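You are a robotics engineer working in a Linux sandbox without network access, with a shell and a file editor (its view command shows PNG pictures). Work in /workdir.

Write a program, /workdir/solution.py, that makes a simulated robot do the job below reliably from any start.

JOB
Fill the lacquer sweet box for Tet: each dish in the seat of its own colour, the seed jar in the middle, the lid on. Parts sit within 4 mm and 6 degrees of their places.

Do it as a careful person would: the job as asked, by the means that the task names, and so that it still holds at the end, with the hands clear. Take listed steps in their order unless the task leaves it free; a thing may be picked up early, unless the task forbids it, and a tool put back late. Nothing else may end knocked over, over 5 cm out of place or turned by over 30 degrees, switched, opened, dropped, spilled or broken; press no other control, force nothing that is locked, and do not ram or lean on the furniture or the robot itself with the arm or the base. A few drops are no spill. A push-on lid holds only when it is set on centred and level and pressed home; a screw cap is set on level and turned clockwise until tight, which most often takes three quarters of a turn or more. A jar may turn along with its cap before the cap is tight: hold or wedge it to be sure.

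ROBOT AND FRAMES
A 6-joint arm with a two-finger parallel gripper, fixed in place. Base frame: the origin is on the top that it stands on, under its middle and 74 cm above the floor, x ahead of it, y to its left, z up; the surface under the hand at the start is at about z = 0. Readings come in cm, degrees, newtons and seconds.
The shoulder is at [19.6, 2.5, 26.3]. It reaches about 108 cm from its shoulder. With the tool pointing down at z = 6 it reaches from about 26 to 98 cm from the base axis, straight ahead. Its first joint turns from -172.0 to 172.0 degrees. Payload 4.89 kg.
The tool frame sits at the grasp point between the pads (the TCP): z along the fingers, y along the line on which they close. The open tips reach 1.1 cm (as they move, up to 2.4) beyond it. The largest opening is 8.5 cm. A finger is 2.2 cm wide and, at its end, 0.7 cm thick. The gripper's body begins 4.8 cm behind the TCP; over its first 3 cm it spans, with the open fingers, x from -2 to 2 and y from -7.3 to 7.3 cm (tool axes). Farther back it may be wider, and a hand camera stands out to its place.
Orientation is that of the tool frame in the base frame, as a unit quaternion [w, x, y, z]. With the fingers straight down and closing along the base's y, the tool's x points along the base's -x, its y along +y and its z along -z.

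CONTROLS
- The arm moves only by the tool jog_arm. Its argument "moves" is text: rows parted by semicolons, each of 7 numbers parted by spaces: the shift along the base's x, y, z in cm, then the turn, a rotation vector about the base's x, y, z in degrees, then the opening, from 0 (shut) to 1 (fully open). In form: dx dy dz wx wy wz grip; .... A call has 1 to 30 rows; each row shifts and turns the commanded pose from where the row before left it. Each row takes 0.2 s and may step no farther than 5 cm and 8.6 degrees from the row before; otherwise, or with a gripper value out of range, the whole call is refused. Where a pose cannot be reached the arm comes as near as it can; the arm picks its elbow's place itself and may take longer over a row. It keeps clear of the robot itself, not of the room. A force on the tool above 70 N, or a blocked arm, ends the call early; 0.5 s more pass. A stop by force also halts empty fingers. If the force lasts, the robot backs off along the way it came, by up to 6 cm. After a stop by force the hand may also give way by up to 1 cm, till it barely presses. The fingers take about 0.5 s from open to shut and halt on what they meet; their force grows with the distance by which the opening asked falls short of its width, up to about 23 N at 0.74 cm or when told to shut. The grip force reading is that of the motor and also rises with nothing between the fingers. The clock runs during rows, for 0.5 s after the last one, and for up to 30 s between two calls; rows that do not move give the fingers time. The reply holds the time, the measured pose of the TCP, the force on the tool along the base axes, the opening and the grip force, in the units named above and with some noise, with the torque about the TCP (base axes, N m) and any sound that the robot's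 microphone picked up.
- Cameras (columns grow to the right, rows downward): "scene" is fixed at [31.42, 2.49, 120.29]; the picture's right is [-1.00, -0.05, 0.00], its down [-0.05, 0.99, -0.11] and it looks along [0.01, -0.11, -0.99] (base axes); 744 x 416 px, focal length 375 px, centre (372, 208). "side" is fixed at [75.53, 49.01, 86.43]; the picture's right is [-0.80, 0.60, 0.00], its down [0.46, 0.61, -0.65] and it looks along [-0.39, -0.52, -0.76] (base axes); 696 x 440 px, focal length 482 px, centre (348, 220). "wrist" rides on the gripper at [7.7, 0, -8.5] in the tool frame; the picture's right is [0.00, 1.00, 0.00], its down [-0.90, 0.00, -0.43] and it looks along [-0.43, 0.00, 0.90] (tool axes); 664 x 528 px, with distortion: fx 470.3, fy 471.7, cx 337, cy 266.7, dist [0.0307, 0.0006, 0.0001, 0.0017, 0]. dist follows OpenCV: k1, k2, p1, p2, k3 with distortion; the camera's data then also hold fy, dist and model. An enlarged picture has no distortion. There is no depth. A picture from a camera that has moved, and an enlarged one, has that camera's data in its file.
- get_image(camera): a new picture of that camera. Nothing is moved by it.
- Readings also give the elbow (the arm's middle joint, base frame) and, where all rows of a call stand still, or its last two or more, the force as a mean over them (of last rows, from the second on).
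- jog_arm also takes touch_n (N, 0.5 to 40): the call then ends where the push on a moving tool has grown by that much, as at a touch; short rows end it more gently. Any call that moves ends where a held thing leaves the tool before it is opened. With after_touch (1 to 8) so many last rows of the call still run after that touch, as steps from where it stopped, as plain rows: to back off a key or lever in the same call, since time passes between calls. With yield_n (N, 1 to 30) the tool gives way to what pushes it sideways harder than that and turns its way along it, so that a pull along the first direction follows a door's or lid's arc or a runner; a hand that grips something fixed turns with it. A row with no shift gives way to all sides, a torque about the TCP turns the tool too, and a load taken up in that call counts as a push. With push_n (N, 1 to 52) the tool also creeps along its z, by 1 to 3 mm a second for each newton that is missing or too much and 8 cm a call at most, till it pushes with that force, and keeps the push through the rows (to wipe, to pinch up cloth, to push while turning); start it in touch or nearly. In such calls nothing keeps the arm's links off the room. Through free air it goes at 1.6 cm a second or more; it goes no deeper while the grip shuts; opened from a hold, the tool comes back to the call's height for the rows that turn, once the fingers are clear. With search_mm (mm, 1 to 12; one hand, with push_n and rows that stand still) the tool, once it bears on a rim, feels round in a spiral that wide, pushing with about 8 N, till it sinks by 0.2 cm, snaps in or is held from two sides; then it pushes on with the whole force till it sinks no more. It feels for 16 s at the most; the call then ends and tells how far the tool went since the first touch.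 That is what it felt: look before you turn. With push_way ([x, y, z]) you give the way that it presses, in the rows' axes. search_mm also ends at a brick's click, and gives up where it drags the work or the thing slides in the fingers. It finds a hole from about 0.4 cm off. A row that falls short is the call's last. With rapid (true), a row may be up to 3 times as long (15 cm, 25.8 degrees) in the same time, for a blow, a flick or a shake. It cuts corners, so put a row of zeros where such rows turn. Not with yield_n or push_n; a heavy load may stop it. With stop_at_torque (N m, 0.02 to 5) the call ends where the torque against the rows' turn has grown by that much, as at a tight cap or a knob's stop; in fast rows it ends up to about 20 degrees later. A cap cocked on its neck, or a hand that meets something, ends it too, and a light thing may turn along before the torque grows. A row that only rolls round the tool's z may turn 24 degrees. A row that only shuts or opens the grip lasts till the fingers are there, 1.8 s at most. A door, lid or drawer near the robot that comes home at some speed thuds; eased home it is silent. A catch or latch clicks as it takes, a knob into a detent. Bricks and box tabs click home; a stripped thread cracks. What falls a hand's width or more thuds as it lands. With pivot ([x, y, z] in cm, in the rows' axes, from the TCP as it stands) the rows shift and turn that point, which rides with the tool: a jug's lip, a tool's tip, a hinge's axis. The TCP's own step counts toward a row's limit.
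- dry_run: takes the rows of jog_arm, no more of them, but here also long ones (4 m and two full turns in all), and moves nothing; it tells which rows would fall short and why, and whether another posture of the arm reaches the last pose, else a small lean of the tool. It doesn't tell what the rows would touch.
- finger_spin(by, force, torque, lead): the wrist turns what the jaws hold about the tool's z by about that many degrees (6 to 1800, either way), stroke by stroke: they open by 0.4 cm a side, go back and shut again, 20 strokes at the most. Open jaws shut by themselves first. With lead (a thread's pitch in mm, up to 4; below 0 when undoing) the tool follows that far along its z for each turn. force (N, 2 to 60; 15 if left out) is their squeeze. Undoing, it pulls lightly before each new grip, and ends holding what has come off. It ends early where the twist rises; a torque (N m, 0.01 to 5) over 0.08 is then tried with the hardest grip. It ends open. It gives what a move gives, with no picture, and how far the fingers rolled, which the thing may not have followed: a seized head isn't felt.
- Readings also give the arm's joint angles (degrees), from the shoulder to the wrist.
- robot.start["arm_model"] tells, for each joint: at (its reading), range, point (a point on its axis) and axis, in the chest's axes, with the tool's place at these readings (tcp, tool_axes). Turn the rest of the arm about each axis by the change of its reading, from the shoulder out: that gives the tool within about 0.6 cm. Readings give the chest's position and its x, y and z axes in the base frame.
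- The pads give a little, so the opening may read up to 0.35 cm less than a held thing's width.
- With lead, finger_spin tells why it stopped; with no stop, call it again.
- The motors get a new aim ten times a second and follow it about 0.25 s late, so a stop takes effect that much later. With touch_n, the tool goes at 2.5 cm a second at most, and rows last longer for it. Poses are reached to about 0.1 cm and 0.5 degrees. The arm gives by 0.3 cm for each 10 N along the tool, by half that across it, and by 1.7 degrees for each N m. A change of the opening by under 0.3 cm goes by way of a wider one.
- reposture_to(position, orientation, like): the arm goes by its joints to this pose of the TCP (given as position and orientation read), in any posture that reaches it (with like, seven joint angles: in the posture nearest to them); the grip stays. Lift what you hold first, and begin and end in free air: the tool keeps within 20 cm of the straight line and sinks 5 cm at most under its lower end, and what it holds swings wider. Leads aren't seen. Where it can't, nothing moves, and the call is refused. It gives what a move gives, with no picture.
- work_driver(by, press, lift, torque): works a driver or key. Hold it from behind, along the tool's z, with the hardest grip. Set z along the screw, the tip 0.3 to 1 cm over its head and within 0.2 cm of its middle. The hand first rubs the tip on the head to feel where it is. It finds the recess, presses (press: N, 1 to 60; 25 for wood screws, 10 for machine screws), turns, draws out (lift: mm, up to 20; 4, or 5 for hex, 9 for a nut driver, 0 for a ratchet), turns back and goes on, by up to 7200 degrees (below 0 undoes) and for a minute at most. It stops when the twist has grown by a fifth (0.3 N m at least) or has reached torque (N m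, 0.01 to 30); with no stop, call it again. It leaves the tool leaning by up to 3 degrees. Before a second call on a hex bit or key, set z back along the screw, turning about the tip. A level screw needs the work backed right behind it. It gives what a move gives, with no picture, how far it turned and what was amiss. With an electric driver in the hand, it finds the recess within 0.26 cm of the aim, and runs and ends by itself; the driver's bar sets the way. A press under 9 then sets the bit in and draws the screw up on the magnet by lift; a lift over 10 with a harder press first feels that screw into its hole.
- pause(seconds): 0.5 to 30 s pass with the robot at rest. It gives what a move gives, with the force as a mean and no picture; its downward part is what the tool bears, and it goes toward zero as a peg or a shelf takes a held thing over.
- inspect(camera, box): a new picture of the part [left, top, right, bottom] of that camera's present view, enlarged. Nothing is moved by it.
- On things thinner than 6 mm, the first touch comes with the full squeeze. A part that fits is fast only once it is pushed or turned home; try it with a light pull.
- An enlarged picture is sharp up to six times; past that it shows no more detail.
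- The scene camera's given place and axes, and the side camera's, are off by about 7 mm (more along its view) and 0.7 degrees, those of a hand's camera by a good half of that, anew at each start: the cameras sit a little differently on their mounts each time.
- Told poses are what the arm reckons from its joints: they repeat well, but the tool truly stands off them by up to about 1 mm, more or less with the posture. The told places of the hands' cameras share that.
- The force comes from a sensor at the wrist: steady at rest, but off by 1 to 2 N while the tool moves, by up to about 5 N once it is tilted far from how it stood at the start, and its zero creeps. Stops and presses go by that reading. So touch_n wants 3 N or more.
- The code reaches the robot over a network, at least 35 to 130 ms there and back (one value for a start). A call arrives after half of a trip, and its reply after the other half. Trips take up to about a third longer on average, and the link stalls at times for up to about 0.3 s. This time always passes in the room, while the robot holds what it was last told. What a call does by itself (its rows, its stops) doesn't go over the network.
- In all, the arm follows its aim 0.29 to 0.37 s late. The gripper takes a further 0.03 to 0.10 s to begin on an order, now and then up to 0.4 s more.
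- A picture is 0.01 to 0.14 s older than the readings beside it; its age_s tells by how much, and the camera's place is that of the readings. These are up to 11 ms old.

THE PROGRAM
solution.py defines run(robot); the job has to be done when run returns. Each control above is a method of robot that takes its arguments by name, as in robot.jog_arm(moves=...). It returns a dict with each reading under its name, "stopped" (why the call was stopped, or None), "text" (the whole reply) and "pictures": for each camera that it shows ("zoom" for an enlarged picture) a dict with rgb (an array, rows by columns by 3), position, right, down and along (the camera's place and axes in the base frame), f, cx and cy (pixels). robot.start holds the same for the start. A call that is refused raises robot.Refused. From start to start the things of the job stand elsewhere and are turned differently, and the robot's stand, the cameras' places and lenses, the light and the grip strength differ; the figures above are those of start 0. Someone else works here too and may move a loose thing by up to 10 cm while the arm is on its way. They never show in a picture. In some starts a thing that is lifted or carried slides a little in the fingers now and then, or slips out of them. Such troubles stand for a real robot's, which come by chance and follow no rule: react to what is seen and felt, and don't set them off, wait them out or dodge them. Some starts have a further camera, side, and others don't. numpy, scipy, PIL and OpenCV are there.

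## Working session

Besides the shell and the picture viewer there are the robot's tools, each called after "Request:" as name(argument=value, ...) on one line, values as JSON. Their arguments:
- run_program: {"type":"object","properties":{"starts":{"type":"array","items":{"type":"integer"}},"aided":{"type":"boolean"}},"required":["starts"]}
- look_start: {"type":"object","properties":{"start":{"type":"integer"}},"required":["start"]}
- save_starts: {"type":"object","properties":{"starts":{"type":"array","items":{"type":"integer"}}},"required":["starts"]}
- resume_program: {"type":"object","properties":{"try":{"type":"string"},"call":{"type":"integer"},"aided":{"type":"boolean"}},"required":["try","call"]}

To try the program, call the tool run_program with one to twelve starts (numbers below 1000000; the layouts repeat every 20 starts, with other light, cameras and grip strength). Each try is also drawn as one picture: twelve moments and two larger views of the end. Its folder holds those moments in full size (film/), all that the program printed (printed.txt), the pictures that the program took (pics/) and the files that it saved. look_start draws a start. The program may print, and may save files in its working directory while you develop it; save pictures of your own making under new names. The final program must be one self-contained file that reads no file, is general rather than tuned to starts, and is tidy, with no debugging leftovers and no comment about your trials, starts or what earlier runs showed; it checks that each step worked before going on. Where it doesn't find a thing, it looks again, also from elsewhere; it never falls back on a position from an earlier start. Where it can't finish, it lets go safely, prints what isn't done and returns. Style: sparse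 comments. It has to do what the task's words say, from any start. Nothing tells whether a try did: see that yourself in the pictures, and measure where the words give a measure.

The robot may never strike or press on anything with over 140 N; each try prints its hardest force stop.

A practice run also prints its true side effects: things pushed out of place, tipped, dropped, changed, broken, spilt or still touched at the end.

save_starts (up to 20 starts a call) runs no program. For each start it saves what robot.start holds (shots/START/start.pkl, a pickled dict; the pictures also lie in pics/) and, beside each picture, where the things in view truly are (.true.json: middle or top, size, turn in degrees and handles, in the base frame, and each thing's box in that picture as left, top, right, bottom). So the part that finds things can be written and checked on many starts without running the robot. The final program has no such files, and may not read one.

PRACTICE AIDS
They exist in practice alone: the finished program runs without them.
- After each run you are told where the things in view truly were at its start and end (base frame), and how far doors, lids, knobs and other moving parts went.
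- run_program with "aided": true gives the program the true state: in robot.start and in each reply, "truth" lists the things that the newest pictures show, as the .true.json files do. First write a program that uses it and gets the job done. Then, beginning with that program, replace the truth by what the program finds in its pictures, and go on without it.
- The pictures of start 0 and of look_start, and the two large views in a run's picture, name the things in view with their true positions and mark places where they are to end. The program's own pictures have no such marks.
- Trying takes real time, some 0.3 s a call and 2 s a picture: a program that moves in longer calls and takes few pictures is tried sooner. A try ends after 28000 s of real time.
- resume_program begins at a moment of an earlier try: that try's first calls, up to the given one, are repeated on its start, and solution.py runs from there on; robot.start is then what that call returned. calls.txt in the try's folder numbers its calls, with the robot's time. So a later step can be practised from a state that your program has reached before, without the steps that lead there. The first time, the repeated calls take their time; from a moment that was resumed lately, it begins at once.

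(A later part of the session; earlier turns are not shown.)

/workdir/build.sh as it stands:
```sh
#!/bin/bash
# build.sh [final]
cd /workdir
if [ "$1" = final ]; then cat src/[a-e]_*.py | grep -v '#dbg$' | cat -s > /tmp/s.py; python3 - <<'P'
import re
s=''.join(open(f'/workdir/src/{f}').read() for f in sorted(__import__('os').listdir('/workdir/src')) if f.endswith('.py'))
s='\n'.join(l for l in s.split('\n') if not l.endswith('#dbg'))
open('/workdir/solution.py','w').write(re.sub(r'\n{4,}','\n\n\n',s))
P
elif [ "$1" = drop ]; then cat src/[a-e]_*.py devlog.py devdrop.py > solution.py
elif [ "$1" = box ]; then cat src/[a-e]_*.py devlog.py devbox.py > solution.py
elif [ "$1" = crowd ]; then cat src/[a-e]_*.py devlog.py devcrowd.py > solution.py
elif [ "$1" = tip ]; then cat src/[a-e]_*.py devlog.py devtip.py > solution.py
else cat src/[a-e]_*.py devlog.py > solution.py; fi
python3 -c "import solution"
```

```bash
cd /workdir && cat src/b_vision.py; cat devlog.py; ./build.sh drop; ls runs | tail -20
```

```text
# ---------------------------------------------------------------- pictures

CAMERA_ON_TOOL = pose((7.68, 0, -8.42), turn((0, -25.47, 0)) @ turn(90 * UP))


class View:
    """A picture and its camera; mount corrects the camera's given place."""

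    def __init__(self, picture, mount=np.eye(4), opening=None, name="wrist"):
        self.name = name
        self.rgb = cv2.GaussianBlur(picture["rgb"].astype(np.float32), (0, 0), 0.7)
        self.given = pose(picture["position"], Rotation.from_matrix(
            np.array([picture["right"], picture["down"], picture["along"]]).T).as_matrix())
        self.focal = np.array([picture["f"], picture.get("fy", picture["f"])])
        self.centre = np.array([picture["cx"], picture["cy"]]) - 0.5
        self.dist = picture.get("dist", np.zeros(5))
        self.camera = self.given @ mount
        self.hand, self.fingers = None, []
        if opening is not None:
            self.hand = self.given @ inverse(CAMERA_ON_TOOL)
            self.fingers = [placed(body, self.hand) for body in finger_bodies(opening)]

    @property
    def eye(self):
        return self.camera[:3, 3]

    def project(self, points, camera=None):
        local = apply(inverse(self.camera if camera is None else camera), points)
        depth = np.maximum(local[..., 2], 1e-3)
        x, y = np.clip(local[..., 0] / depth, -3, 3), np.clip(local[..., 1] / depth, -3, 3)
        k1, k2, p1, p2, k3 = self.dist
        r = x * x + y * y
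        grow = 1 + r * (k1 + r * (k2 + r * k3))
        bent = np.stack([x * grow + 2 * p1 * x * y + p2 * (r + 2 * x * x),
                         y * grow + 2 * p2 * x * y + p1 * (r + 2 * y * y)], -1)
        return bent * self.focal + self.centre

    def pixel_size(self, point):
        return float((point - self.eye) @ self.camera[:3, 2] / self.focal[0])

    def inside(self, pixels, margin=3):
        return ((pixels > margin) & (pixels < np.array(self.rgb.shape[1::-1]) - 1 - margin)).all(-1)

    def sees(self, points, bodies=()):
        seen = self.inside(self.project(points))
        for planes in [*self.fingers, *bodies]:
            room = planes[:, 3] - planes[:, :3] @ self.eye
            rate = (points - self.eye) @ planes[:, :3].T + 1e-9
            enter = np.where(rate < 0, room / rate, 0).max(-1)
            leave = np.where(rate > 0, room / rate, 1).min(-1)
            seen &= enter >= np.minimum(leave, 1)
        return seen

    def sample(self, pixels, picture=None):
        rows = pixels.reshape(-1, pixels.shape[-2], 2).astype(np.float32)
        colours = cv2.remap(self.rgb if picture is None else picture, rows, None, cv2.INTER_LINEAR,
                            borderMode=cv2.BORDER_REPLICATE)
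        return colours.reshape(pixels.shape[:-1] + (3,))

    def colours(self, points, bodies=()):
        points = points[self.sees(points, bodies)]
        return self.sample(self.project(points)) if len(points) else np.zeros((0, 3))


def search(view, shape, centre, half, base, least, count):
    """Poses of the shape's outline that best match the edge directions, seen from above."""
    size = max(0.15, shape.radius / 36, half / 260)
    level = base + shape.level
    ticks = np.arange(-half - shape.radius, half + shape.radius, size)
    grid = lifted(np.stack(np.meshgrid(centre[0] + ticks, centre[1] + ticks), -1), level)
    pixels = view.project(grid)
    pixel = max(view.pixel_size(lifted(centre, level)), 0.02)
    smooth = cv2.GaussianBlur(view.rgb, (0, 0), max(0.1, 0.4 * size / pixel))
    flat = np.sqrt(cv2.remap(smooth, pixels.astype(np.float32), None, cv2.INTER_LINEAR) + 8)
    valid = view.sees(grid) if view.fingers else view.inside(pixels)
    valid = cv2.erode(valid.astype(np.uint8), np.ones((3, 3), np.uint8))[..., None]
    gx, gy = (cv2.Sobel(flat, cv2.CV_32F, *order) / 8 * valid for order in ((1, 0), (0, 1)))
    xx, yy, xy = (cv2.GaussianBlur(m.sum(-1), (0, 0), 0.9) for m in (gx * gx, gy * gy, gx * gy))
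    energy = xx + yy + 0.06
    channels = [cv2.GaussianBlur(m / energy, (0, 0), 0.7) for m in (xx - yy, 2 * xy)]

    points, angles = [], []
    for outline in shape.trace:
        for a, b in zip(outline, np.roll(outline, -1, 0)):
            n = int(np.linalg.norm(b - a) / size * 2) + 1
            points += list(a + (b - a) * (np.arange(n)[:, None] + 0.5) / n)
            angles += [np.arctan2(b[0] - a[0], a[1] - b[1])] * n
    reach = int(shape.radius / size) + 2
    best, best_yaw = np.full(energy.shape, -1.0, np.float32), np.zeros(energy.shape)
    for yaw in np.arange(0, shape.period or 1, 4 if shape.period == 360 else 3):
        cells = np.round(spun(points, yaw) / size).astype(int) + reach
        doubled = 2 * (np.array(angles) + np.radians(yaw))
        score = 0
        for channel, weights in zip(channels, (np.cos(doubled), np.sin(doubled))):
            kernel = np.zeros((2 * reach + 1,) * 2, np.float32)
            np.add.at(kernel, (cells[:, 1], cells[:, 0]), weights / len(weights))
            score = score + cv2.filter2D(channel, -1, kernel, borderType=cv2.BORDER_CONSTANT)
        best_yaw[score > best] = yaw
        best = np.maximum(best, score)
    best[np.linalg.norm(grid[..., :2] - centre[:2], axis=-1) > half] = -1
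    found = []
    while len(found) < count and best.max() > least:
        row, column = np.unravel_index(best.argmax(), best.shape)
        found.append((float(best.max()), upright(*grid[row, column, :2], base, best_yaw[row, column])))
        cv2.circle(best, (int(column), int(row)), int(0.5 * shape.radius / size), -1, -1)
    return found


class Profiles:
    """Edge strength across each visible piece of a shape, and how the pieces move with its pose."""
    STEP = 0.25

    def __init__(self, view, shape, matrix, reach, bodies):
        axes = matrix[:3, :3]
        middle, half = apply(matrix, shape.middle), shape.half @ axes.T
        bodies = [*bodies, *(placed(planes, matrix) for planes in shape.hollows)]
        sight, out = unit(view.eye - middle), shape.out @ axes.T
        across = unit(np.cross(half, sight))
        middle = middle + across * (np.sign((across * out).sum(1)) * shape.rounding)[:, None]
        facing = shape.facing(view.eye, matrix)
        seen = facing & view.sees(middle + half, bodies) & view.sees(middle - half, bodies)
        self.count, self.facing = int(seen.sum()), int(facing.sum())
        if not self.count:
            return
        middle, half, local = middle[seen], half[seen], apply(inverse(matrix), middle[seen])
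        along = view.project(middle[:, None] + half[:, None] * np.linspace(-1, 1, 9)[:, None])
        normal = unit(along[:, -1] - along[:, 0])[:, ::-1] * (1, -1)
        outward = view.project(middle + 0.01 * out[seen]) - along[:, 4]
        normal *= np.sign((outward * normal).sum(1))[:, None]
        self.slope = np.stack([((view.project(apply(matrix @ step_pose(step), local)) - along[:, 4])
                                * normal).sum(1) / 0.01 for step in 0.01 * np.eye(6)], 1)
        self.zero = int(np.ceil(reach / self.STEP))
        offsets = np.arange(-self.zero - 2, self.zero + 3) * self.STEP
        colours = view.sample(along[:, :, None] + normal[:, None, None] * offsets[:, None])
        colours = np.sqrt(colours.reshape(self.count, 9, -1, 3).mean(1) + 8)
        change, colour = colours[:, :-4] - colours[:, 4:], shape.colour[seen]
        self.strength = np.where(colour.any(1)[:, None], np.maximum((change * colour[:, None]).sum(-1), 0),
                                 np.linalg.norm(change, axis=-1))
        # A highlight on a rounded rim has the true contour just outside it.
        near, far = int(2.5 / self.STEP), int(0.2 / view.pixel_size(middle[0]) / self.STEP)
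        if far > near and shape.rounding.any():
            padded = np.pad(self.strength, ((0, 0), (0, far)))
            beyond = np.max([padded[:, k:k + self.strength.shape[1]] for k in range(near, far + 1)], 0)
            self.strength /= 1 + (2 * beyond) ** 2

    def score(self, steps, blur):
        merit = np.sqrt(self.strength + 0.1).astype(np.float32)
        merit = cv2.GaussianBlur(merit, (2 * int(3 * blur / self.STEP) + 1, 1), blur / self.STEP)
        index = np.round(steps @ self.slope.T / self.STEP).astype(int) + self.zero
        valid = (index >= 0) & (index < merit.shape[1])
        values = merit[np.arange(self.count), np.clip(index, 0, merit.shape[1] - 1)]
        return np.where(valid, values, merit.min(1)).sum(1)

    def peaks(self):
        """Offset and weight of the strongest edge near each piece."""
        s = self.strength
        offsets = (np.arange(1, s.shape[1] - 1) - self.zero) * self.STEP
        is_peak = (s[:, 1:-1] > s[:, :-2]) & (s[:, 1:-1] >= s[:, 2:])
        merit = np.where(is_peak, s[:, 1:-1] * np.exp(-offsets ** 2 / 4), 0)
        rows, best = np.arange(self.count), merit.argmax(1)
        a, b, c = s[rows, best], s[rows, best + 1], s[rows, best + 2]
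        offset = offsets[best] + self.STEP * np.clip(0.5 * (a - c) / np.minimum(a - 2 * b + c, -1e-6), -1, 1)
        weight = np.where(merit[rows, best] > 0.12, b * b / (b * b + 0.15), 0)
        return offset, weight


@dataclass
class Fit:
    pose: np.ndarray
    support: float = 0.0    # share of the visible edge pieces that lie on an edge in the picture
    seen: float = 0.0       # share of the pieces that are in view


def fit(views, shape, start, spread, bodies=()):
    """Fit a shape's edges to pictures. spread: how far (cm, degrees; own axes) it may be from start."""
    spread = np.asarray(spread, float) + 1e-6
    shape = as_seen(shape, start)
    random = np.random.default_rng(0)
    matrix = start

    def profiles(reach):
        every = (Profiles(view, shape, matrix, reach, bodies) for view in views)
        return [p for p in every if p.count]

    for scale in (1.0, 0.4):
        measured = profiles(0)
        if not measured:
            return Fit(start)
        width = max(np.percentile(np.linalg.norm(p.slope * spread * scale, axis=1), 80) for p in measured)
        measured = profiles(min(2.5 * width + 2, 70))
        gone = pose_step(inverse(start) @ matrix)
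        weight = 0.004 * sum(p.count for p in measured)
        mean, cover = np.zeros(6), np.diag((spread * scale) ** 2)
        for blur in np.geomspace(max(min(width / 5, 2.5), 0.5), 0.5, 8):
            steps = np.vstack([mean, mean + random.standard_normal((700, 6)) @ np.linalg.cholesky(cover).T])
            score = sum(p.score(steps, blur) for p in measured) - weight * (((gone + steps) / spread) ** 2).sum(1)
            elite = steps[np.argsort(-score)[:35]]
            mean, cover = elite[:8].mean(0), 1.3 * np.cov(elite.T) + np.diag((0.01 * spread) ** 2)
        matrix = matrix @ step_pose(mean)

    for _ in range(3):
        measured = profiles(2.5)
        if not measured:
            return Fit(start)
        slope = np.vstack([p.slope for p in measured])
        offset, weight = np.hstack([p.peaks() for p in measured])
        gone, step = pose_step(inverse(start) @ matrix), np.zeros(6)
        for _ in range(6):
            trust = weight / (1 + ((offset - slope @ step) / 0.5) ** 2)
            step = np.linalg.solve(slope.T * trust @ slope + np.diag(spread ** -2),
                                   slope.T * trust @ offset - gone / spread ** 2)
        matrix = matrix @ step_pose(step)
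    good = weight * (np.abs(offset - slope @ step) < 1.0)
    return Fit(matrix, float(good.mean()), len(good) / sum(p.facing for p in measured))


def calibrate(views, poses):
    """The box's pose and the camera's mount that explain how the box appears from several places."""
    points = BOX.middle[::4]
    seen = [points[view.sees(apply(p, points))] for view, p in zip(views, poses)]

    def misses(values):
        box, mount = upright(*values[:4]), step_pose(values[4:])
        gaps = [view.project(apply(box, s), view.given @ mount) - view.project(apply(p, s))
                for view, p, s in zip(views, poses, seen)]
        return np.r_[np.concatenate(gaps).ravel(), 1.5 * values[4:], 30 * values[2]]
    best = least_squares(misses, np.r_[poses[0][:2, 3], 0, yaw_of(poses[0]), np.zeros(6)])
    return upright(*best.x[:4]), step_pose(best.x[4:]), np.sqrt(np.mean(best.fun ** 2))


def grid(xs, ys, z):
    return lifted(np.stack(np.meshgrid(xs, ys), -1), z)


def contrast(view, points):
    """Colour steps between diagonal neighbours of a grid of points."""
    colours = np.sqrt(view.sample(view.project(points)) + 8)
    return np.maximum(np.linalg.norm(colours[1:, 1:] - colours[:-1, :-1], axis=-1),
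                      np.linalg.norm(colours[1:, :-1] - colours[:-1, 1:], axis=-1))


def sweetness(view, dish):
    """Above zero if the dish's top shows sweets, below if it is plain."""
    inside = grid(np.linspace(-1.2, 1.6, 8), np.linspace(-1.6, 1.6, 9), DISH_HEIGHT - 0.4)
    return min(np.median(contrast(view, apply(dish, inside))) - 0.7, 0.7)


def shows_cap(view, jar):
    """Whether a jar on its side is golden at the end that its pose has for the top."""
    band = 2.7 * heading(np.arange(130, 231, 10))
    foot, cap = (np.sqrt(view.sample(view.project(apply(jar, lifted(band, z)))) + 8) @ GOLD for z in (0.6, 5.1))
    return np.median(cap) > np.median(foot) + 0.7


def resembles(view, shape, matrix):
    if shape is DISH:
        return sweetness(view, matrix) > 0
    return not tipped(matrix) or shows_cap(view, matrix)


def seat_is_filled(view, seat):
    """Half-way up a seat, the camera looks at either its plain floor or at sweets."""
    inside = apply(seat, grid(np.linspace(-0.7, 1.1, 6), np.linspace(-1.1, 1.1, 7), 1.7))
    return view.sees(inside).mean() > 0.7 and np.median(contrast(view, inside)) > 0.9


class Pattern:
    """How the sweets lie in a dish. It shows a slide in the fingers where other edges crowd the rim."""
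    SPREAD = np.array([0.1, 0.07, 0.5, 1.5, 0.3, 0.3])

    def __init__(self, view, dish):
        points = grid(np.arange(-2.4, 2.4, 0.14), np.arange(-4.5, 4.5, 0.14), DISH_HEIGHT - 0.5).reshape(-1, 3)
        points = points[within(prism(dish_outline(0.5), 0, DISH_HEIGHT), points)]
        self.points = points[view.sees(apply(dish, points))]
        self.bands = {blur: self.read(view, self.band(view, dish, blur), dish, self.points) for blur in (0.15, 0.05)}

    @staticmethod
    def band(view, dish, blur):
        size, picture = view.pixel_size(apply(dish, DISH_HEIGHT * UP)), np.sqrt(view.rgb + 8)
        fine, coarse = (cv2.GaussianBlur(picture, (0, 0), width / max(size, 0.02)) for width in (blur, 3 * blur))
        return fine - coarse

    @staticmethod
    def read(view, band, dish, points):
        return np.tanh(1.5 * view.sample(view.project(apply(dish, points)), band))

    def match(self, view, start):
        """How far the pattern is from matching near start, and the pose in which it matches best."""
        seen, step = view.sees(apply(start, self.points)), np.zeros(6)
        if seen.mean() < 0.3:
            return np.inf, start
        for blur, known in self.bands.items():
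            band, known = self.band(view, start, blur), unit(known[seen].ravel())

            def misses(values):
                now = self.read(view, band, start @ step_pose(values * self.SPREAD), self.points[seen])
                return np.r_[unit(now.ravel()) - known, 0.04 * values]
            for _ in range(12):
                miss = misses(step)
                slope = np.stack([(misses(step + d) - misses(step - d)) / 0.1 for d in 0.05 * np.eye(6)], 1)
                step = step - np.clip(1.5 * np.linalg.lstsq(slope, miss, rcond=None)[0], -0.7, 0.7)
        return np.linalg.norm(misses(step)), start @ step_pose(step * self.SPREAD)

    def follow(self, view, dish):
        """The pose to which the dish has slid."""
        matches = [self.match(view, shifted(dish, -drop * UP)) for drop in (0, 0.5, 1.0)]
        return min(matches, key=lambda match: match[0])[1]


def surface_points(views):
    """Points on what the first view shows, found by sweeping their depth until the other views agree."""
    rays = grid(np.linspace(-0.68, 0.68, 180), np.linspace(-0.54, 0.54, 144), 1) @ views[0].camera[:3, :3].T
    eye, depths = views[0].eye, 1 / np.linspace(1 / 16, 1 / 400, 100)
    roots = [np.sqrt(view.rgb + 8) for view in views]
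    bands = [cv2.GaussianBlur(root, (0, 0), 1.5) - cv2.GaussianBlur(root, (0, 0), 5) for root in roots]
    known = views[0].sample(views[0].project(eye + rays), bands[0])

    def energy(values):
        return cv2.blur((values ** 2).sum(-1), (5, 5))

    def mismatch(points):
        others = [view.sample(view.project(points), band) for view, band in zip(views[1:], bands[1:])]
        return np.sort([energy(other - known) for other in others], 0)[:-1].mean(0)
    costs = np.array([mismatch(eye + rays * depth) for depth in depths]) + 0.002
    best, lowest = costs.argmin(0), costs.min(0)
    rival = np.where(np.abs(np.arange(len(depths))[:, None, None] - best) > 4, costs, np.inf).min(0)
    sure = (lowest < 0.3 * energy(known)) & (rival > 2 * lowest) & (best > 0)
    return (eye + rays * depths[best][..., None])[sure]


# ---------------------------------------------------------------- colours

PAINTS = ("red", "yellow", "green", "blue", "pink", "white")
WHITE = PAINTS.index("white")
# Each colour's direction in the plane of log(red / green) and log(blue / green), and its spread.
HUES, HUE_SPREADS = (-16, -83, -135, 120, 27), (18, 11, 20, 24, 19)


def chroma_of(colours):
    red, green, blue = np.moveaxis(np.log(colours + 3), -1, 0)
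    return np.hypot(red - green, blue - green), angle_of((red - green, blue - green))


def hue_match(colours, paint, slack=1.0):
    strength, hue = chroma_of(colours)
    nearness = np.exp(-(wrap(hue - HUES[paint]) / HUE_SPREADS[paint] / slack) ** 2 / 2)
    return np.clip((strength - 0.12) / 0.15, 0, 1) * nearness


def likeness(samples):
    """Share of the samples that show each paint. White gets none, since glare makes any paint look white."""
    votes = [0 if paint == WHITE else hue_match(samples, paint).sum() for paint in range(len(PAINTS))]
    return np.array(votes) / max(len(samples), 30)


def could_be(colours, paint):
    if paint == WHITE:
        return np.clip((0.45 - chroma_of(colours)[0]) / 0.2, 0, 1) * np.clip((colours.mean(-1) - 40) / 60, 0, 1)
    return np.maximum(hue_match(colours, paint, 1.3), 0.6 * (colours.min(-1) > 225))


def dish_colours(view, dish, bodies):
    """Samples of the rim and of the walls that face the camera."""
    def row(corners, index, density):
        a, b = corners[index - 1], corners[index]
        return a + (b - a) * np.linspace(0.1, 0.9, int(density * np.linalg.norm(b - a)))[:, None]
    points = []
    for index in range(4):
        points.append(lifted(row(dish_outline(DISH_WALL / 2), index, 3), DISH_HEIGHT - 0.08))
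        wall = row(dish_outline(), index, 2)
        out = dish[:3, :3] @ np.cross(lifted(unit(wall[-1] - wall[0]), 0), UP)
        if unit(view.eye - apply(dish, lifted(wall.mean(0), 2))) @ out > 0.2:
            points += [lifted(wall, z) for z in (1.3, 1.9, 2.5, 3.0)]
    return view.colours(apply(dish, np.vstack(points)), bodies)


def pair_up(scores):
    """The best pairs of row and column, each with the loss of the best pairing without it."""
    best = linear_sum_assignment(scores, maximize=True)
    for row, column in zip(*best):
        barred = scores.copy()
        barred[row, column] = -99
        yield row, column, scores[best].sum() - barred[linear_sum_assignment(barred, maximize=True)].sum()


def seat_colours(views, box):
    """The angle of each paint's seat in the box, and how clear the least clear of them is."""
    floor = grid(np.linspace(-1.2, 1.3, 5), np.linspace(-1.2, 1.2, 4), 0).reshape(-1, 3)
    walls = [placed(planes, box) for planes in BOX.hollows]
    scores = [likeness(np.vstack([view.colours(apply(box @ dish_seat(angle), floor), walls) for view in views]))
              for angle in range(0, 360, 60)]
    _, seats, margins = zip(*pair_up(np.transpose(scores)))
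    return 60 * np.array(seats), min(margins)


# ---------------------------------------------------------------- a dish that lies any way up

CELL = np.array([0.4, 0.4, 0.8])


def contour_evidence(views, points, paint):
    """For each point, a quadratic form that scores directions by the painted edges seen there, and its paint."""
    forms, painted = 0, 0
    for view in views:
        size = view.pixel_size(points.mean((0, 1, 2)))

        def blurred(picture, width):
            return cv2.GaussianBlur(picture.astype(np.float32), (0, 0), width / size)
        root, mask = blurred(np.sqrt(view.rgb + 8), 0.06), could_be(view.rgb, paint)
        gx, gy = (cv2.Sobel(root, cv2.CV_32F, *order) * 0.019 / size for order in ((1, 0), (0, 1)))
        xx, yy, xy = (blurred(m.sum(-1), 0.1) for m in (gx * gx, gy * gy, gx * gy))
        weight = np.minimum(2.5 * blurred(mask, 0.25), 1) / (xx + yy + 0.06)
        values = view.sample(view.project(points), blurred(np.dstack([(yy - xx) * weight, xy * weight, mask]), 0.25))
        values[~view.sees(points)] = 0, 0, 0.5
        level, skew, shade = np.moveaxis(values[..., None, None], -3, 0)
        sight = unit(points - view.eye)
        right = unit(np.cross(view.camera[:3, 1], sight))[..., None]
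        down = np.cross(sight, right[..., 0])[..., None]
        forms = forms + right * (level * right - 4 * skew * down).swapaxes(-1, -2) - down * (level * down).swapaxes(-1, -2)
        painted = painted + shade[..., 0, 0] / len(views)
    return forms.reshape(-1, 9).astype(np.float32), painted


def search_contour(views, centre, half, paint, bodies, count):
    """Likely poses of a dish of this paint near a place, from a sweep through all places and turns."""
    margin, heights, width = 15, 7, 2 * int(half / CELL[0])
    xs, ys = (middle + CELL[0] * (np.arange(width + 2 * margin) - width / 2 - margin) for middle in centre[:2])
    points = np.array([grid(xs, ys, z) for z in CELL[2] * np.arange(heights + margin)])
    forms, painted = contour_evidence(views, points, paint)
    for planes in bodies:
        painted[within(planes, points, 0.2)] = -5
    edges, index = np.unique(DISH_CONTOUR.middle.round(3), axis=0, return_index=True)
    ways, kinds = np.unique(unit(DISH_CONTOUR.half[index]).round(3), axis=0, return_inverse=True)
    core = np.vstack([dish_corners(0.7), lifted([(0, 0), (1, 2), (1, -2)], DISH_HEIGHT / 2)])
    probes, kinds = np.vstack([edges, core]) - DISH_MIDDLE, [*kinds.ravel(), *[-1] * len(core)]
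    turns = [turn(yaw * UP) @ turn((tilt, 0, 0)) @ turn(spin * UP) for tilt in range(0, 91, 15)
             for spin in np.linspace(0, 360, max(1, round(24 * np.sin(np.radians(tilt)))), endpoint=False)
             for yaw in range(0, 360, 12)]
    best, best_turn, best_z = np.full((3, width, width), -np.inf)
    for index, axes in enumerate(turns):
        squares = np.array([np.outer(way, way).ravel() for way in ways @ axes.T], np.float32)
        volumes = [*(squares @ forms.T).reshape(-1, *painted.shape), 4 * painted]
        offsets = probes @ axes.T
        rise = -offsets[:, 2].min()
        cells = np.round((offsets + rise * UP) / CELL).astype(int) + (margin, margin, 0)
        score = np.zeros((heights, width, width), np.float32)
        for kind, (x, y, z) in zip(kinds, cells):
            score += volumes[kind][z:z + heights, y:y + width, x:x + width]
        better = score.max(0) > best
        best[better], best_turn[better] = score[:, better].max(0), index
        best_z[better] = rise + CELL[2] * score[:, better].argmax(0)
    for _ in range(count):
        row, column = spot = np.unravel_index(best.argmax(), best.shape)
        yield pose((xs[column + margin], ys[row + margin], best_z[spot]), turns[int(best_turn[spot])]) @ pose(-DISH_MIDDLE)
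        cv2.circle(best, (int(column), int(row)), 2, -1e9, -1)


def fit_contour(views, guesses, paint, bodies):
    """The pose of a dish of this paint whose contour fits best, with its top where sweets show; None if none fits."""
    def merit(found):
        samples = [view.colours(apply(found.pose, DISH_CONTOUR.middle)[DISH_CONTOUR.facing(view.eye, found.pose)], bodies)
                   for view in views]
        shades = could_be(np.vstack(samples), paint)
        return found.support * np.sqrt(found.seen) * shades.sum() / max(len(shades), 20)

    def open_side(matrix):
        top = apply(matrix, [DISH_HEIGHT * UP])
        return sum(max(unit(view.eye - top[0]) @ matrix[:3, 2] - 0.2, 0) * sweetness(view, matrix)
                   for view in views if view.sees(top, bodies)[0])
    fits = [fit(views, DISH_CONTOUR, guess, (0.5, 0.5, 0.5, 6, 6, 6), bodies) for guess in guesses]
    fits += [fit(views, DISH_CONTOUR, found.pose, (0.4, 0.4, 0.4, 5, 5, 5), bodies) for found in fits]
    fits = [found for found in fits if not any(within(planes, apply(found.pose, dish_corners(0.7))).any() for planes in bodies)]
    best = max(fits, key=merit, default=Fit(np.eye(4)))
    print("      contour %.2f %.2f %.2f" % (merit(best), best.support, best.seen), apply(best.pose, DISH_MIDDLE), "tilt %.0f" % tilt_of(best.pose), "open %.2f %.2f" % (open_side(best.pose), open_side(best.pose @ ON_RIM)))  #dbg
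    if best.support < DISH_CONTOUR.support or merit(best) < 0.15:
        return None
    return max(best.pose, best.pose @ ON_RIM, key=open_side)

class Logged:
    def __init__(self, robot):
        self._r, self.start, self.Refused, self.log = robot, robot.start, robot.Refused, [("start", {}, robot.start)]
        self.t0 = __import__("time").time()
        self.truth = {t["name"]: t for t in robot.start.get("truth", [])}
    def __getattr__(self, name):
        def call(**kw):
            if len(self.log) > 900 or __import__("time").time() - self.t0 > 3000: raise RuntimeError("practice cap")
            r = getattr(self._r, name)(**kw)
            self.log.append((name, kw, r))
            self.truth.update({t["name"]: t for t in r.get("truth", [])})
            if name == "jog_arm":
                extra = [l for l in r["text"].split("\n") if l.split(":")[0] not in ("time","position","orientation","force","torque","opening","gripper_force","joint angles","elbow","chest position","chest axes","mean force","joints allow a turn about the tool's z of")]
                extra = [e for e in extra if "changed by as much" not in e]
                if extra: print("   [%d] t=%s" % (len(self.log)-1, r["time"]), r["position"], r["force"], r["opening"], " | ".join(e[:34] if "changed by as much" in e else e[:150] for e in extra))
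            return r
        return call

_run, _print, _lines, _robot = run, print, [], []
def print(*a):
    line = " ".join(map(str, a))
    _lines.append("%3d %s" % (len(_robot[0].log) - 1, line))
    if not line.startswith((" ", "==", "survey", "calibrated")): _print(_lines[-1])
def run(robot):
    import pickle, time
    np.set_printoptions(precision=2, suppress=True, linewidth=200, legacy="1.25")
    logged = Logged(robot); _robot[:] = [logged]
    t0 = time.time()
    try:
        _run(logged)
    finally:
        _print("real %.0f s cpu %.0f s" % (time.time() - t0, time.process_time()))
        open("trace.txt", "w").write("\n".join(_lines) + "\n")
        pickle.dump(logged.log, open("log.pkl", "wb"))
038_start422
038_start423
038_start424
038_start425
038_start426
038_start427
038_start428
038_start429
039_start0
039_start1
039_start10
039_start12
039_start13
039_start16
039_start2
039_start4
039_start6
039_start7
039_start8
039_start9
```

Request:
run_program(starts=[0,1,2,4], aided=true)

```text
start 0: the program ran to its end; ended at 1303 s after 544 calls; force stops 0; side effects: none; picture: runs/040_start0/film.png
truly, at the start (base frame, cm): lacquer sweet box middle [33.0, -8.0, 1.6], turned 90.0 degrees; blue sweet dish middle [56.5, -59.2, 1.8], turned -116.0 degrees; red sweet dish middle [48.7, -44.9, 1.8], turned -127.0 degrees; white sweet dish middle [52.7, -23.8, 1.8], turned -98.0 degrees; green sweet dish middle [19.8, -32.0, 2.6], turned -14.0 degrees; pink sweet dish middle [17.5, -50.0, 2.6], turned -2.0 degrees; yellow sweet dish middle [32.0, -30.8, 2.6], turned 108.0 degrees; seed jar middle [51.8, 11.6, 2.8], turned 96.0 degrees; lacquer lid middle [31.6, 26.6, 5.4], turned 89.0 degrees; racket charging dock middle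 [7.0, -64.0, 30.1], turned -180.0 degrees; bamboo board middle [27.5, -40.8, 0.6], turned 85.0 degrees
truly, at the end (base frame, cm): lacquer sweet box middle [33.0, -8.0, 1.6], turned 90.0 degrees; blue sweet dish middle [26.8, -8.0, 3.4], turned -90.0 degrees; red sweet dish middle [39.3, -8.1, 3.4], turned 90.0 degrees; white sweet dish middle [36.1, -13.4, 3.4], turned 30.0 degrees; green sweet dish middle [29.8, -2.6, 3.4], turned -150.0 degrees; pink sweet dish middle [29.8, -13.4, 3.4], turned -29.0 degrees; yellow sweet dish middle [36.0, -2.4, 3.4], turned 150.0 degrees; seed jar middle [51.8, 11.6, 2.8], turned 96.0 degrees; lacquer lid middle [31.6, 26.6, 5.4], turned 89.0 degrees; bamboo board middle [27.5, -40.8, 0.6], turned 85.0 degrees; bamboo board middle [30.4, 23.1, 0.6], turned 89.0 degrees
truly, parts that move: racket key slides from 0 (shut) to 2 (open) mm: -0 at the start, -0 to -0 on the way, -0 at the end
 95 DROP blue dish at 11.1 z 6.5 ('ends 18.4', 'from tool 9.8', 1.8, 'tilt', 0, [0.0, 3.6])
 95 the blue dish slipped from the fingers
153 DROP green dish at 7.0 z 6.5 ('ends 8.6', 'from tool 2.8', 5.0, 'tilt', 19, [1.5, 8.4])
153 the green dish slipped from the fingers
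245 DROP pink dish at 6.8 z 6.5 ('ends 14.1', 'from tool 8.0', 2.7, 'tilt', 90, [0.0, 5.3])
245 the pink dish slipped from the fingers
278 TURNED pink dish 89 (90, 'err 0.3') (69, 39) 3.6 -> 0
367 DROP yellow dish at 13.5 z 6.5 ('ends 16.8', 'from tool 6.7', 3.0, 'tilt', 6, [0.7, 5.3])
367 the yellow dish slipped from the fingers
446 DROP white dish at 18.8 z 6.5 ('ends 20.7', 'from tool 3.1', 1.8, 'tilt', 0, [0.0, 3.6])
446 the white dish slipped from the fingers
503 DROP red dish at 23.1 z 6.5 ('ends 28.2', 'from tool 7.5', 1.8, 'tilt', 0, [0.0, 3.6])
503 the red dish slipped from the fingers
544 Not in place: jar, lid
real 1560 s cpu 257 s

start 1: the program ran to its end; ended at 2133 s after 769 calls; force stops 0; side effects: none; picture: runs/040_start1/film.png
truly, at the start (base frame, cm): lacquer sweet box middle [33.0, -8.0, 1.6], turned 90.0 degrees; blue sweet dish middle [51.5, -49.1, 1.8], turned 168.0 degrees; red sweet dish middle [52.2, -38.6, 1.8], turned 178.0 degrees; white sweet dish middle [55.0, -23.3, 1.8], turned 110.0 degrees; green sweet dish middle [21.2, -53.4, 2.6], turned -129.0 degrees; pink sweet dish middle [18.0, -39.8, 2.6], turned -163.0 degrees; yellow sweet dish middle [28.2, -33.0, 2.6], turned -92.0 degrees; seed jar middle [48.1, -1.0, 2.8], turned 8.0 degrees; lacquer lid middle [31.3, 27.0, 5.4], turned 83.0 degrees; bamboo board middle [29.7, 23.6, 0.6], turned 83.0 degrees
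truly, at the end (base frame, cm): lacquer sweet box middle [33.0, -8.0, 1.6], turned 90.0 degrees; blue sweet dish middle [53.8, -11.0, 1.8], turned -121.0 degrees; red sweet dish middle [39.2, -7.9, 3.4], turned 90.0 degrees; white sweet dish middle [36.0, -13.4, 3.4], turned 30.0 degrees; green sweet dish middle [29.9, -2.6, 3.4], turned -150.0 degrees; pink sweet dish middle [29.8, -13.4, 3.4], turned -30.0 degrees; yellow sweet dish middle [36.2, -2.6, 3.4], turned 150.0 degrees; seed jar middle [48.3, -0.9, 2.8], turned 9.0 degrees; lacquer lid middle [31.3, 27.0, 5.4], turned 83.0 degrees; bamboo board middle [29.7, 23.6, 0.6], turned 83.0 degrees; bamboo board middle [27.4, -43.5, 0.6], turned 88.0 degrees
truly, parts that move: racket key slides from 0 (shut) to 2 (open) mm: -0 at the start, -0 to -0 on the way, -0 at the end
 71 DROP blue dish at 30.5 z 6.7 ('ends 39.4', 'from tool 14.3', 2.2, 'tilt', 171, [-0.1, 4.5])
 71 the blue dish slipped from the fingers
103 TURNED blue dish 170 (171, 'err 0.3') (25, 180) 5.3 -> 180
143 TURNED blue dish 180 (180, 'err 0.3') (24, 180) 5.3 -> 180
175 TURNED blue dish 178 (180, 'err 0.3') (23, 180) 5.3 -> 180
210 TURNED blue dish 179 (180, 'err 0.3') (25, 180) 5.3 -> 180
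242 TURNED blue dish 177 (180, 'err 0.2') (38, 180) 5.3 -> 180
278 TURNED blue dish 179 (180, 'err 0.3') (39, 180) 5.3 -> 180
309 TURNED blue dish 179 (180, 'err 0.4') (40, 180) 5.3 -> 180
338 DROP green dish at 10.0 z 8.3 ('ends 14.9', 'from tool 7.5', 1.8, 'tilt', 0, [0.0, 3.6])
338 the green dish slipped from the fingers
425 DROP pink dish at 11.8 z 8.3 ('ends 13.6', 'from tool 3.5', 2.9, 'tilt', 90, [-2.6, 8.4])
425 the pink dish slipped from the fingers
459 TURNED pink dish 89 (90, 'err 0.1') (53, 39) 3.6 -> 34
518 DROP yellow dish at 12.9 z 8.3 ('ends 15.2', 'from tool 4.4', 1.8, 'tilt', 0, [0.0, 3.6])
518 the yellow dish slipped from the fingers
540 the fingers did not get down to the yellow dish
600 DROP white dish at 6.7 z 8.3 ('ends 15.7', 'from tool 9.5', 2.7, 'tilt', 90, [0.0, 5.3])
600 the white dish slipped from the fingers
639 TURNED white dish 90 (90, 'err 0.0') (68, 39) 3.6 -> 0
697 DROP red dish at 8.3 z 8.3 ('ends 15.4', 'from tool 8.4', 2.7, 'tilt', 90, [0.0, 5.3])
697 the red dish slipped from the fingers
729 TURNED red dish 89 (90, 'err 0.1') (68, 39) 3.6 -> 0
769 Not in place: blue dish, jar, lid
real 2529 s cpu 508 s

start 2: the program crashed; ended at 90 s after 45 calls; force stops 0; side effects: none; picture: runs/040_start2/film.png
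truly, at the start (base frame, cm): lacquer sweet box middle [35.4, -7.9, 1.6], turned 11.0 degrees; blue sweet dish middle [34.0, -50.9, 2.6], turned 94.0 degrees; red sweet dish middle [46.4, -35.9, 1.8], turned 82.0 degrees; white sweet dish middle [32.4, -29.9, 2.6], turned 94.0 degrees; green sweet dish middle [24.1, -53.0, 2.6], turned 152.0 degrees; pink sweet dish middle [24.7, -41.0, 2.6], turned 94.0 degrees; yellow sweet dish middle [18.5, -31.1, 2.6], turned 169.0 degrees; seed jar middle [47.7, 12.3, 2.8], turned -162.0 degrees; lacquer lid middle [27.2, 27.0, 5.4], turned 90.0 degrees; bamboo board middle [24.2, -41.0, 0.6], turned 94.0 degrees
truly, at the end (base frame, cm): lacquer sweet box middle [35.4, -7.9, 1.6], turned 11.0 degrees; blue sweet dish middle [34.0, -50.9, 2.6], turned 94.0 degrees; red sweet dish middle [46.4, -35.9, 1.8], turned 82.0 degrees; white sweet dish middle [32.4, -29.9, 2.6], turned 94.0 degrees; green sweet dish middle [24.1, -53.0, 2.6], turned 152.0 degrees; pink sweet dish middle [24.7, -41.0, 2.6], turned 94.0 degrees; yellow sweet dish middle [18.5, -31.1, 2.6], turned 169.0 degrees; seed jar middle [47.7, 12.3, 2.8], turned -162.0 degrees; lacquer lid middle [27.2, 27.0, 5.4], turned 90.0 degrees; bamboo board middle [26.0, 23.5, 0.6], turned 90.0 degrees
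real 144 s cpu 25 s
Traceback (most recent call last):
  File "solution.py", line 2013, in run
    _run(logged)
    ~~~~^^^^^^^^
  File "solution.py", line 1978, in run
    part()
    ~~~~^^
  File "solution.py", line 1943, in work
    table.take_stock(shape)
    ~~~~~~~~~~~~~~~~^^^^^^^
  File "solution.py", line 1386, in take_stock
    self.survey()
    ~~~~~~~~~~~^^
  File "solution.py", line 1357, in survey
    if len(self.all(shape)) < NEEDED[shape]:
                              ~~~~~~^^^^^^^
KeyError: <<run_path>.Shape object at 0x7fd2148e7490>

start 4: the program ran to its end; ended at 1985 s after 682 calls; force stops 11, the hardest at 70 N; side effects: none; picture: runs/040_start4/film.png
truly, at the start (base frame, cm): lacquer sweet box middle [33.0, -8.0, 1.6], turned 90.0 degrees; blue sweet dish middle [50.4, -32.3, 1.8], turned -5.0 degrees; red sweet dish middle [49.3, -42.5, 1.8], turned 102.0 degrees; white sweet dish middle [21.7, -30.0, 2.6], turned -6.0 degrees; green sweet dish middle [23.2, -51.3, 2.6], turned 122.0 degrees; pink sweet dish middle [34.0, -39.4, 2.6], turned -171.0 degrees; yellow sweet dish middle [31.2, -29.1, 2.6], turned -92.0 degrees; seed jar middle [18.5, 19.5, 3.6], turned 138.0 degrees; lacquer lid middle [39.3, 27.6, 5.4], turned -10.0 degrees; bamboo board middle [27.3, 25.0, 0.6], turned 78.0 degrees
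truly, at the end (base frame, cm): lacquer sweet box middle [33.0, -8.0, 1.6], turned 90.0 degrees; blue sweet dish middle [26.7, -8.0, 3.4], turned -90.0 degrees; red sweet dish middle [39.3, -7.9, 3.4], turned 90.0 degrees; white sweet dish middle [36.1, -13.5, 3.4], turned 30.0 degrees; green sweet dish middle [23.0, -51.3, 2.6], turned 122.0 degrees; pink sweet dish middle [29.9, -13.4, 3.4], turned -30.0 degrees; yellow sweet dish middle [57.7, -8.2, 1.8], turned -30.0 degrees; seed jar middle [18.5, 19.5, 3.6], turned 138.0 degrees; lacquer lid middle [39.3, 27.6, 5.4], turned -10.0 degrees; bamboo board middle [30.3, -39.6, 0.6], turned 88.0 degrees; bamboo board middle [27.3, 25.0, 0.6], turned 78.0 degrees
truly, parts that move: racket key slides from 0 (shut) to 2 (open) mm: -0 at the start, -0 to -0 on the way, -0 at the end
 95 DROP blue dish at 11.1 z 6.5 ('ends 16.2', 'from tool 7.6', 1.8, 'tilt', 0, [0.0, 3.6])
 95 the blue dish slipped from the fingers
169 the green dish slipped from the fingers
181 the arm was stopped on its way
193 the arm was stopped on its way
194 the arm was stopped on its way
195 the arm was stopped on its way
207 the arm was stopped on its way
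219 the arm was stopped on its way
220 the arm was stopped on its way
232 the arm was stopped on its way
233 the arm was stopped on its way
245 the arm was stopped on its way
257 the arm was stopped on its way
277 DROP pink dish at 13.2 z 6.5 ('ends 15.5', 'from tool 2.9', 3.0, 'tilt', 0, [1.2, 4.8])
277 the pink dish slipped from the fingers
318 DROP white dish at 10.4 z 6.5 ('ends 14.2', 'from tool 11.0', 3.2, 'tilt', 90, [-2.1, 8.4])
318 the white dish slipped from the fingers
351 TURNED white dish 90 (90, 'err 0.2') (54, 39) 3.6 -> 0
420 TURNED pink dish 29 (26, 'err 0.3') (6, 0) 5.3 -> 0
477 DROP yellow dish at 7.4 z 6.5 ('ends 18.6', 'from tool 12.4', 3.0, 'tilt', 176, [0.8, 5.1])
477 the yellow dish slipped from the fingers
510 TURNED yellow dish 175 (176, 'err 0.3') (36, 180) 5.3 -> 180
531 the yellow dish is not where it was
565 TURNED yellow dish 180 (180, 'err 0.4') (37, 180) 5.3 -> 180
590 the yellow dish slipped from the fingers
622 TURNED yellow dish 179 (180, 'err 0.3') (34, 180) 5.3 -> 180
641 DROP red dish at 20.9 z 8.3 ('ends 25.6', 'from tool 7.9', 1.8, 'tilt', 0, [0.0, 3.6])
641 the red dish slipped from the fingers
682 Not in place: yellow dish, green dish, jar, lid
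real 2445 s cpu 622 s
```

```bash
cd /workdir && sed -n 1,200p runs/040_start4/trace.txt | awk '$1>=135 && $1<=260' | cut -c1-200; cat t43.py
```

```text
137       felt blue dish 0.02 True lean 39 ('blue', array([ 0.22,  0.03, -0.03,  0.23])) [-1.5  1.4  2.2]
140       box 0.43 0.36 [-0.02  0.01 -0.09]
150       scan -116.50718215311397 1730
152 == green dish [0.   0.04 1.61 0.   0.   0.5 ] True ('gree', array([ 0.11, -0.45, -0.54, -0.14]))
155       spot [ 53.02 -13.76]
157    move False (-90, 0) cost 49 6.6 clear 7.6
160       measure green dish 0.78 1.00 [ 0.34  0.26  0.51  0.   -0.    0.52]
160       levels [-0.8  0. ] ['0.63']
160       near ('gree', array([ 0.27, -0.07, -0.03,  0.38]))
162       felt green dish 0.09 True lean 0 ('gree', array([ 0.27, -0.07, -0.03,  0.38])) [ 0.  -0.1  0.5]
165       still 0.77 1.00
168       closed 0.70 [ 0.04  0.05 -0.    0.    0.    0.13] 0.021341313913305862
169    [169] t=353.9 [23.34, -51.45, 10.69] [-0.3, -0.3, -1.0] 0.0 stopped in row 8: the held thing left the tool; the commanded pose is now the measured one
169 the green dish slipped from the fingers
171       box 0.54 0.84 [ 0.   -0.05 -0.15]
180       contour 0.21 0.54 1.00 [ 23.06 -51.4    2.43] tilt 2 open 2.02 0.00
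181    [181] t=411.2 [20.17, -55.11, 19.68] [0.0, 0.5, -0.3] 8.53 stops so far: 1, the hardest at 70 N | stopped in row 6: the force on the tool passed its limit at 70 N (the readings are from after t
181 the arm was stopped on its way
182    [182] t=415.9 [37.82, -8.19, 19.0] [0.6, -0.3, 1.0] 8.53 stops so far: 1, the hardest at 70 N
183       box 0.54 0.86 [0.01 0.02 0.02]
184    [184] t=420.2 [38.56, -35.99, 18.98] [0.4, 0.8, 0.4] 8.53 stops so far: 1, the hardest at 70 N
185    [185] t=423.9 [26.69, -54.8, 27.95] [-0.2, 0.8, -0.3] 8.53 stops so far: 1, the hardest at 70 N
187    [187] t=428.2 [26.2, -47.69, 28.04] [-0.3, 0.0, -0.3] 8.53 stops so far: 1, the hardest at 70 N
189    [189] t=432.6 [19.15, -48.25, 27.96] [0.5, 0.0, -0.3] 8.53 stops so far: 1, the hardest at 70 N
191    [191] t=436.9 [19.61, -55.35, 28.0] [-0.1, 0.6, -0.1] 8.53 stops so far: 1, the hardest at 70 N
192       contour 0.19 0.49 1.00 [ 23.08 -51.4    2.39] tilt 2 open 2.02 0.00
193    [193] t=468.5 [19.6, -55.36, 21.06] [0.1, 0.6, 0.1] 8.53 stops so far: 2, the hardest at 70 N | stopped in row 5: the force on the tool passed its limit at 70 N (the readings are from after the
193 the arm was stopped on its way
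194    [194] t=469.9 [19.66, -55.13, 20.47] [0.8, 3.4, 1.2] 8.53 stops so far: 3, the hardest at 70 N | stopped in row 4: the force on the tool passed its limit at 70 N (the readings are from after th
194 the arm was stopped on its way
195    [195] t=471.0 [19.73, -55.13, 20.2] [0.4, 3.3, 0.9] 8.53 stops so far: 4, the hardest at 70 N | stopped in row 3: the force on the tool passed its limit at 70 N (the readings are from after the
195 the arm was stopped on its way
196    [196] t=475.8 [37.81, -8.3, 19.01] [0.1, 0.2, 1.2] 8.53 stops so far: 4, the hardest at 70 N
197       box 0.52 0.86 [-0.   -0.01 -0.  ]
198    [198] t=479.9 [38.5, -36.04, 19.05] [-0.1, 1.0, 0.3] 8.53 stops so far: 4, the hardest at 70 N
199    [199] t=483.7 [26.72, -54.8, 28.07] [-0.1, 0.2, -0.4] 8.53 stops so far: 4, the hardest at 70 N
201    [201] t=487.9 [26.22, -47.8, 27.97] [0.0, -0.2, 0.2] 8.53 stops so far: 4, the hardest at 70 N
203    [203] t=492.2 [19.16, -48.22, 28.07] [0.1, 0.7, -0.3] 8.53 stops so far: 4, the hardest at 70 N
205    [205] t=496.6 [19.59, -55.27, 27.99] [-0.4, 0.7, -0.6] 8.53 stops so far: 4, the hardest at 70 N
206       contour 0.20 0.51 1.00 [ 23.08 -51.39   2.42] tilt 2 open 2.02 0.00
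207    [207] t=527.1 [19.58, -55.19, 20.62] [0.3, 0.4, 0.0] 8.53 stops so far: 5, the hardest at 70 N | stopped in row 6: the force on the tool passed its limit at 70 N (the readings are from after th
207 the arm was stopped on its way
208    [208] t=531.9 [37.84, -8.35, 19.02] [0.0, -0.3, 0.9] 8.53 stops so far: 5, the hardest at 70 N
209       box 0.54 0.84 [-0.02 -0.   -0.02]
210    [210] t=536.1 [38.52, -36.06, 19.02] [0.2, 1.2, -0.1] 8.53 stops so far: 5, the hardest at 70 N
211    [211] t=539.8 [26.69, -54.68, 28.02] [0.1, 0.5, 0.1] 8.53 stops so far: 5, the hardest at 70 N
213    [213] t=544.1 [26.25, -47.78, 28.0] [0.2, 0.4, -0.5] 8.53 stops so far: 5, the hardest at 70 N
215    [215] t=548.3 [19.13, -48.17, 28.01] [0.2, 0.5, -0.1] 8.53 stops so far: 5, the hardest at 70 N
217    [217] t=552.8 [19.62, -55.28, 28.04] [-0.2, 0.9, -0.1] 8.53 stops so far: 5, the hardest at 70 N
218       contour 0.20 0.49 1.00 [ 23.08 -51.4    2.41] tilt 2 open 2.02 0.00
219    [219] t=582.8 [19.62, -55.27, 20.92] [0.7, 1.6, 1.2] 8.53 stops so far: 6, the hardest at 70 N | stopped in row 5: the force on the tool passed its limit at 70 N (the readings are from after th
219 the arm was stopped on its way
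220    [220] t=584.1 [19.67, -55.11, 20.31] [-0.5, 1.5, 0.4] 8.53 stops so far: 7, the hardest at 70 N | stopped in row 4: the force on the tool passed its limit at 70 N (the readings are from after t
220 the arm was stopped on its way
221    [221] t=588.9 [37.81, -8.24, 19.0] [0.4, -0.4, 1.3] 8.53 stops so far: 7, the hardest at 70 N
222       box 0.55 0.86 [ 0.01  0.01 -0.  ]
223    [223] t=593.0 [38.49, -36.04, 19.07] [-0.4, 1.3, 0.4] 8.53 stops so far: 7, the hardest at 70 N
224    [224] t=596.7 [26.65, -54.76, 28.02] [0.0, 0.6, -0.6] 8.53 stops so far: 7, the hardest at 70 N
226    [226] t=600.9 [26.27, -47.83, 28.0] [0.1, 0.3, -0.6] 8.53 stops so far: 7, the hardest at 70 N
228    [228] t=605.2 [19.11, -48.25, 27.97] [0.1, 0.8, -0.5] 8.53 stops so far: 7, the hardest at 70 N
230    [230] t=609.5 [19.63, -55.35, 27.97] [0.2, 1.4, -0.1] 8.53 stops so far: 7, the hardest at 70 N
231       contour 0.19 0.48 1.00 [ 23.06 -51.39   2.39] tilt 2 open 2.02 0.00
232    [232] t=638.2 [19.64, -55.33, 21.02] [-0.8, 2.0, 0.9] 8.53 stops so far: 8, the hardest at 70 N | stopped in row 5: the force on the tool passed its limit at 70 N (the readings are from after t
232 the arm was stopped on its way
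233    [233] t=639.6 [19.86, -55.1, 20.2] [0.5, 1.7, -0.4] 8.53 stops so far: 9, the hardest at 70 N | stopped in row 4: the force on the tool passed its limit at 70 N (the readings are from after the
233 the arm was stopped on its way
234    [234] t=644.4 [37.79, -8.24, 19.12] [0.2, -0.7, 0.8] 8.53 stops so far: 9, the hardest at 70 N
235       box 0.55 0.86 [0.   0.   0.02]
236    [236] t=648.5 [38.47, -35.99, 19.15] [-0.4, 1.4, -0.1] 8.53 stops so far: 9, the hardest at 70 N
237    [237] t=652.3 [26.67, -54.78, 27.99] [-0.5, 0.7, -0.1] 8.53 stops so far: 9, the hardest at 70 N
239    [239] t=656.8 [26.17, -47.74, 27.99] [0.0, 0.5, 0.0] 8.53 stops so far: 9, the hardest at 70 N
241    [241] t=661.0 [19.14, -48.21, 28.02] [-0.1, 0.5, -0.6] 8.53 stops so far: 9, the hardest at 70 N
243    [243] t=665.5 [19.65, -55.31, 28.06] [-0.1, 0.6, -0.3] 8.53 stops so far: 9, the hardest at 70 N
244       contour 0.21 0.51 1.00 [ 23.07 -51.39   2.37] tilt 2 open 2.02 0.00
245    [245] t=695.0 [19.69, -55.14, 20.25] [-0.2, 2.8, 0.7] 8.53 stops so far: 10, the hardest at 70 N | stopped in row 7: the force on the tool passed its limit at 70 N (the readings are from after 
245 the arm was stopped on its way
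246    [246] t=699.8 [37.85, -8.31, 19.06] [0.0, -0.2, 1.2] 8.53 stops so far: 10, the hardest at 70 N
247       box 0.54 0.86 [ 0.01 -0.02  0.01]
248    [248] t=703.9 [38.53, -36.03, 19.09] [-0.2, 1.2, 0.0] 8.53 stops so far: 10, the hardest at 70 N
249    [249] t=707.6 [26.66, -54.76, 28.04] [0.3, 0.1, -0.4] 8.53 stops so far: 10, the hardest at 70 N
251    [251] t=711.9 [26.19, -47.7, 28.0] [0.4, 0.2, -0.1] 8.53 stops so far: 10, the hardest at 70 N
253    [253] t=716.2 [19.14, -48.2, 28.01] [0.3, 0.6, -0.9] 8.53 stops so far: 10, the hardest at 70 N
255    [255] t=720.4 [19.66, -55.3, 28.01] [-0.2, 0.5, -0.4] 8.53 stops so far: 10, the hardest at 70 N
256       contour 0.19 0.48 1.00 [ 23.07 -51.39   2.4 ] tilt 2 open 2.02 0.00
257    [257] t=750.2 [19.64, -55.31, 20.94] [-0.2, 0.4, 0.2] 8.53 stops so far: 11, the hardest at 70 N | stopped in row 5: the force on the tool passed its limit at 70 N (the readings are from after 
257 the arm was stopped on its way
258    [258] t=755.1 [37.89, -8.2, 19.04] [0.2, -0.6, 1.4] 8.53 stops so far: 11, the hardest at 70 N
259       box 0.52 0.86 [ 0.01  0.01 -0.  ]
260    [260] t=758.7 [33.74, -30.62, 19.0] [0.0, 0.1, -0.9] 8.53 stops so far: 11, the hardest at 70 N
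import pickle,sys,numpy as np
log=pickle.load(open(f'runs/{sys.argv[1]}/log.pkl','rb'))
for i in range(int(sys.argv[2]),int(sys.argv[3])+1):
    n,kw,r=log[i]
    if n!='jog_arm': continue
    rows=np.array([x.split() for x in kw['moves'].split(';')],float)
    ex=[l for l in r['text'].split('\n') if l.split(':')[0] not in ("time","position","orientation","force","torque","opening","gripper_force","joint angles","elbow","chest position","chest axes","mean force","joints allow a turn about the tool's z of")]
    print(i,len(rows),rows[:,:3].sum(0).round(2),kw.get('touch_n'),r['time'],r['position'],r['force'],r['opening'],'|',r['stopped'],'|',[e for e in ex if str(r['stopped']) not in e])
```

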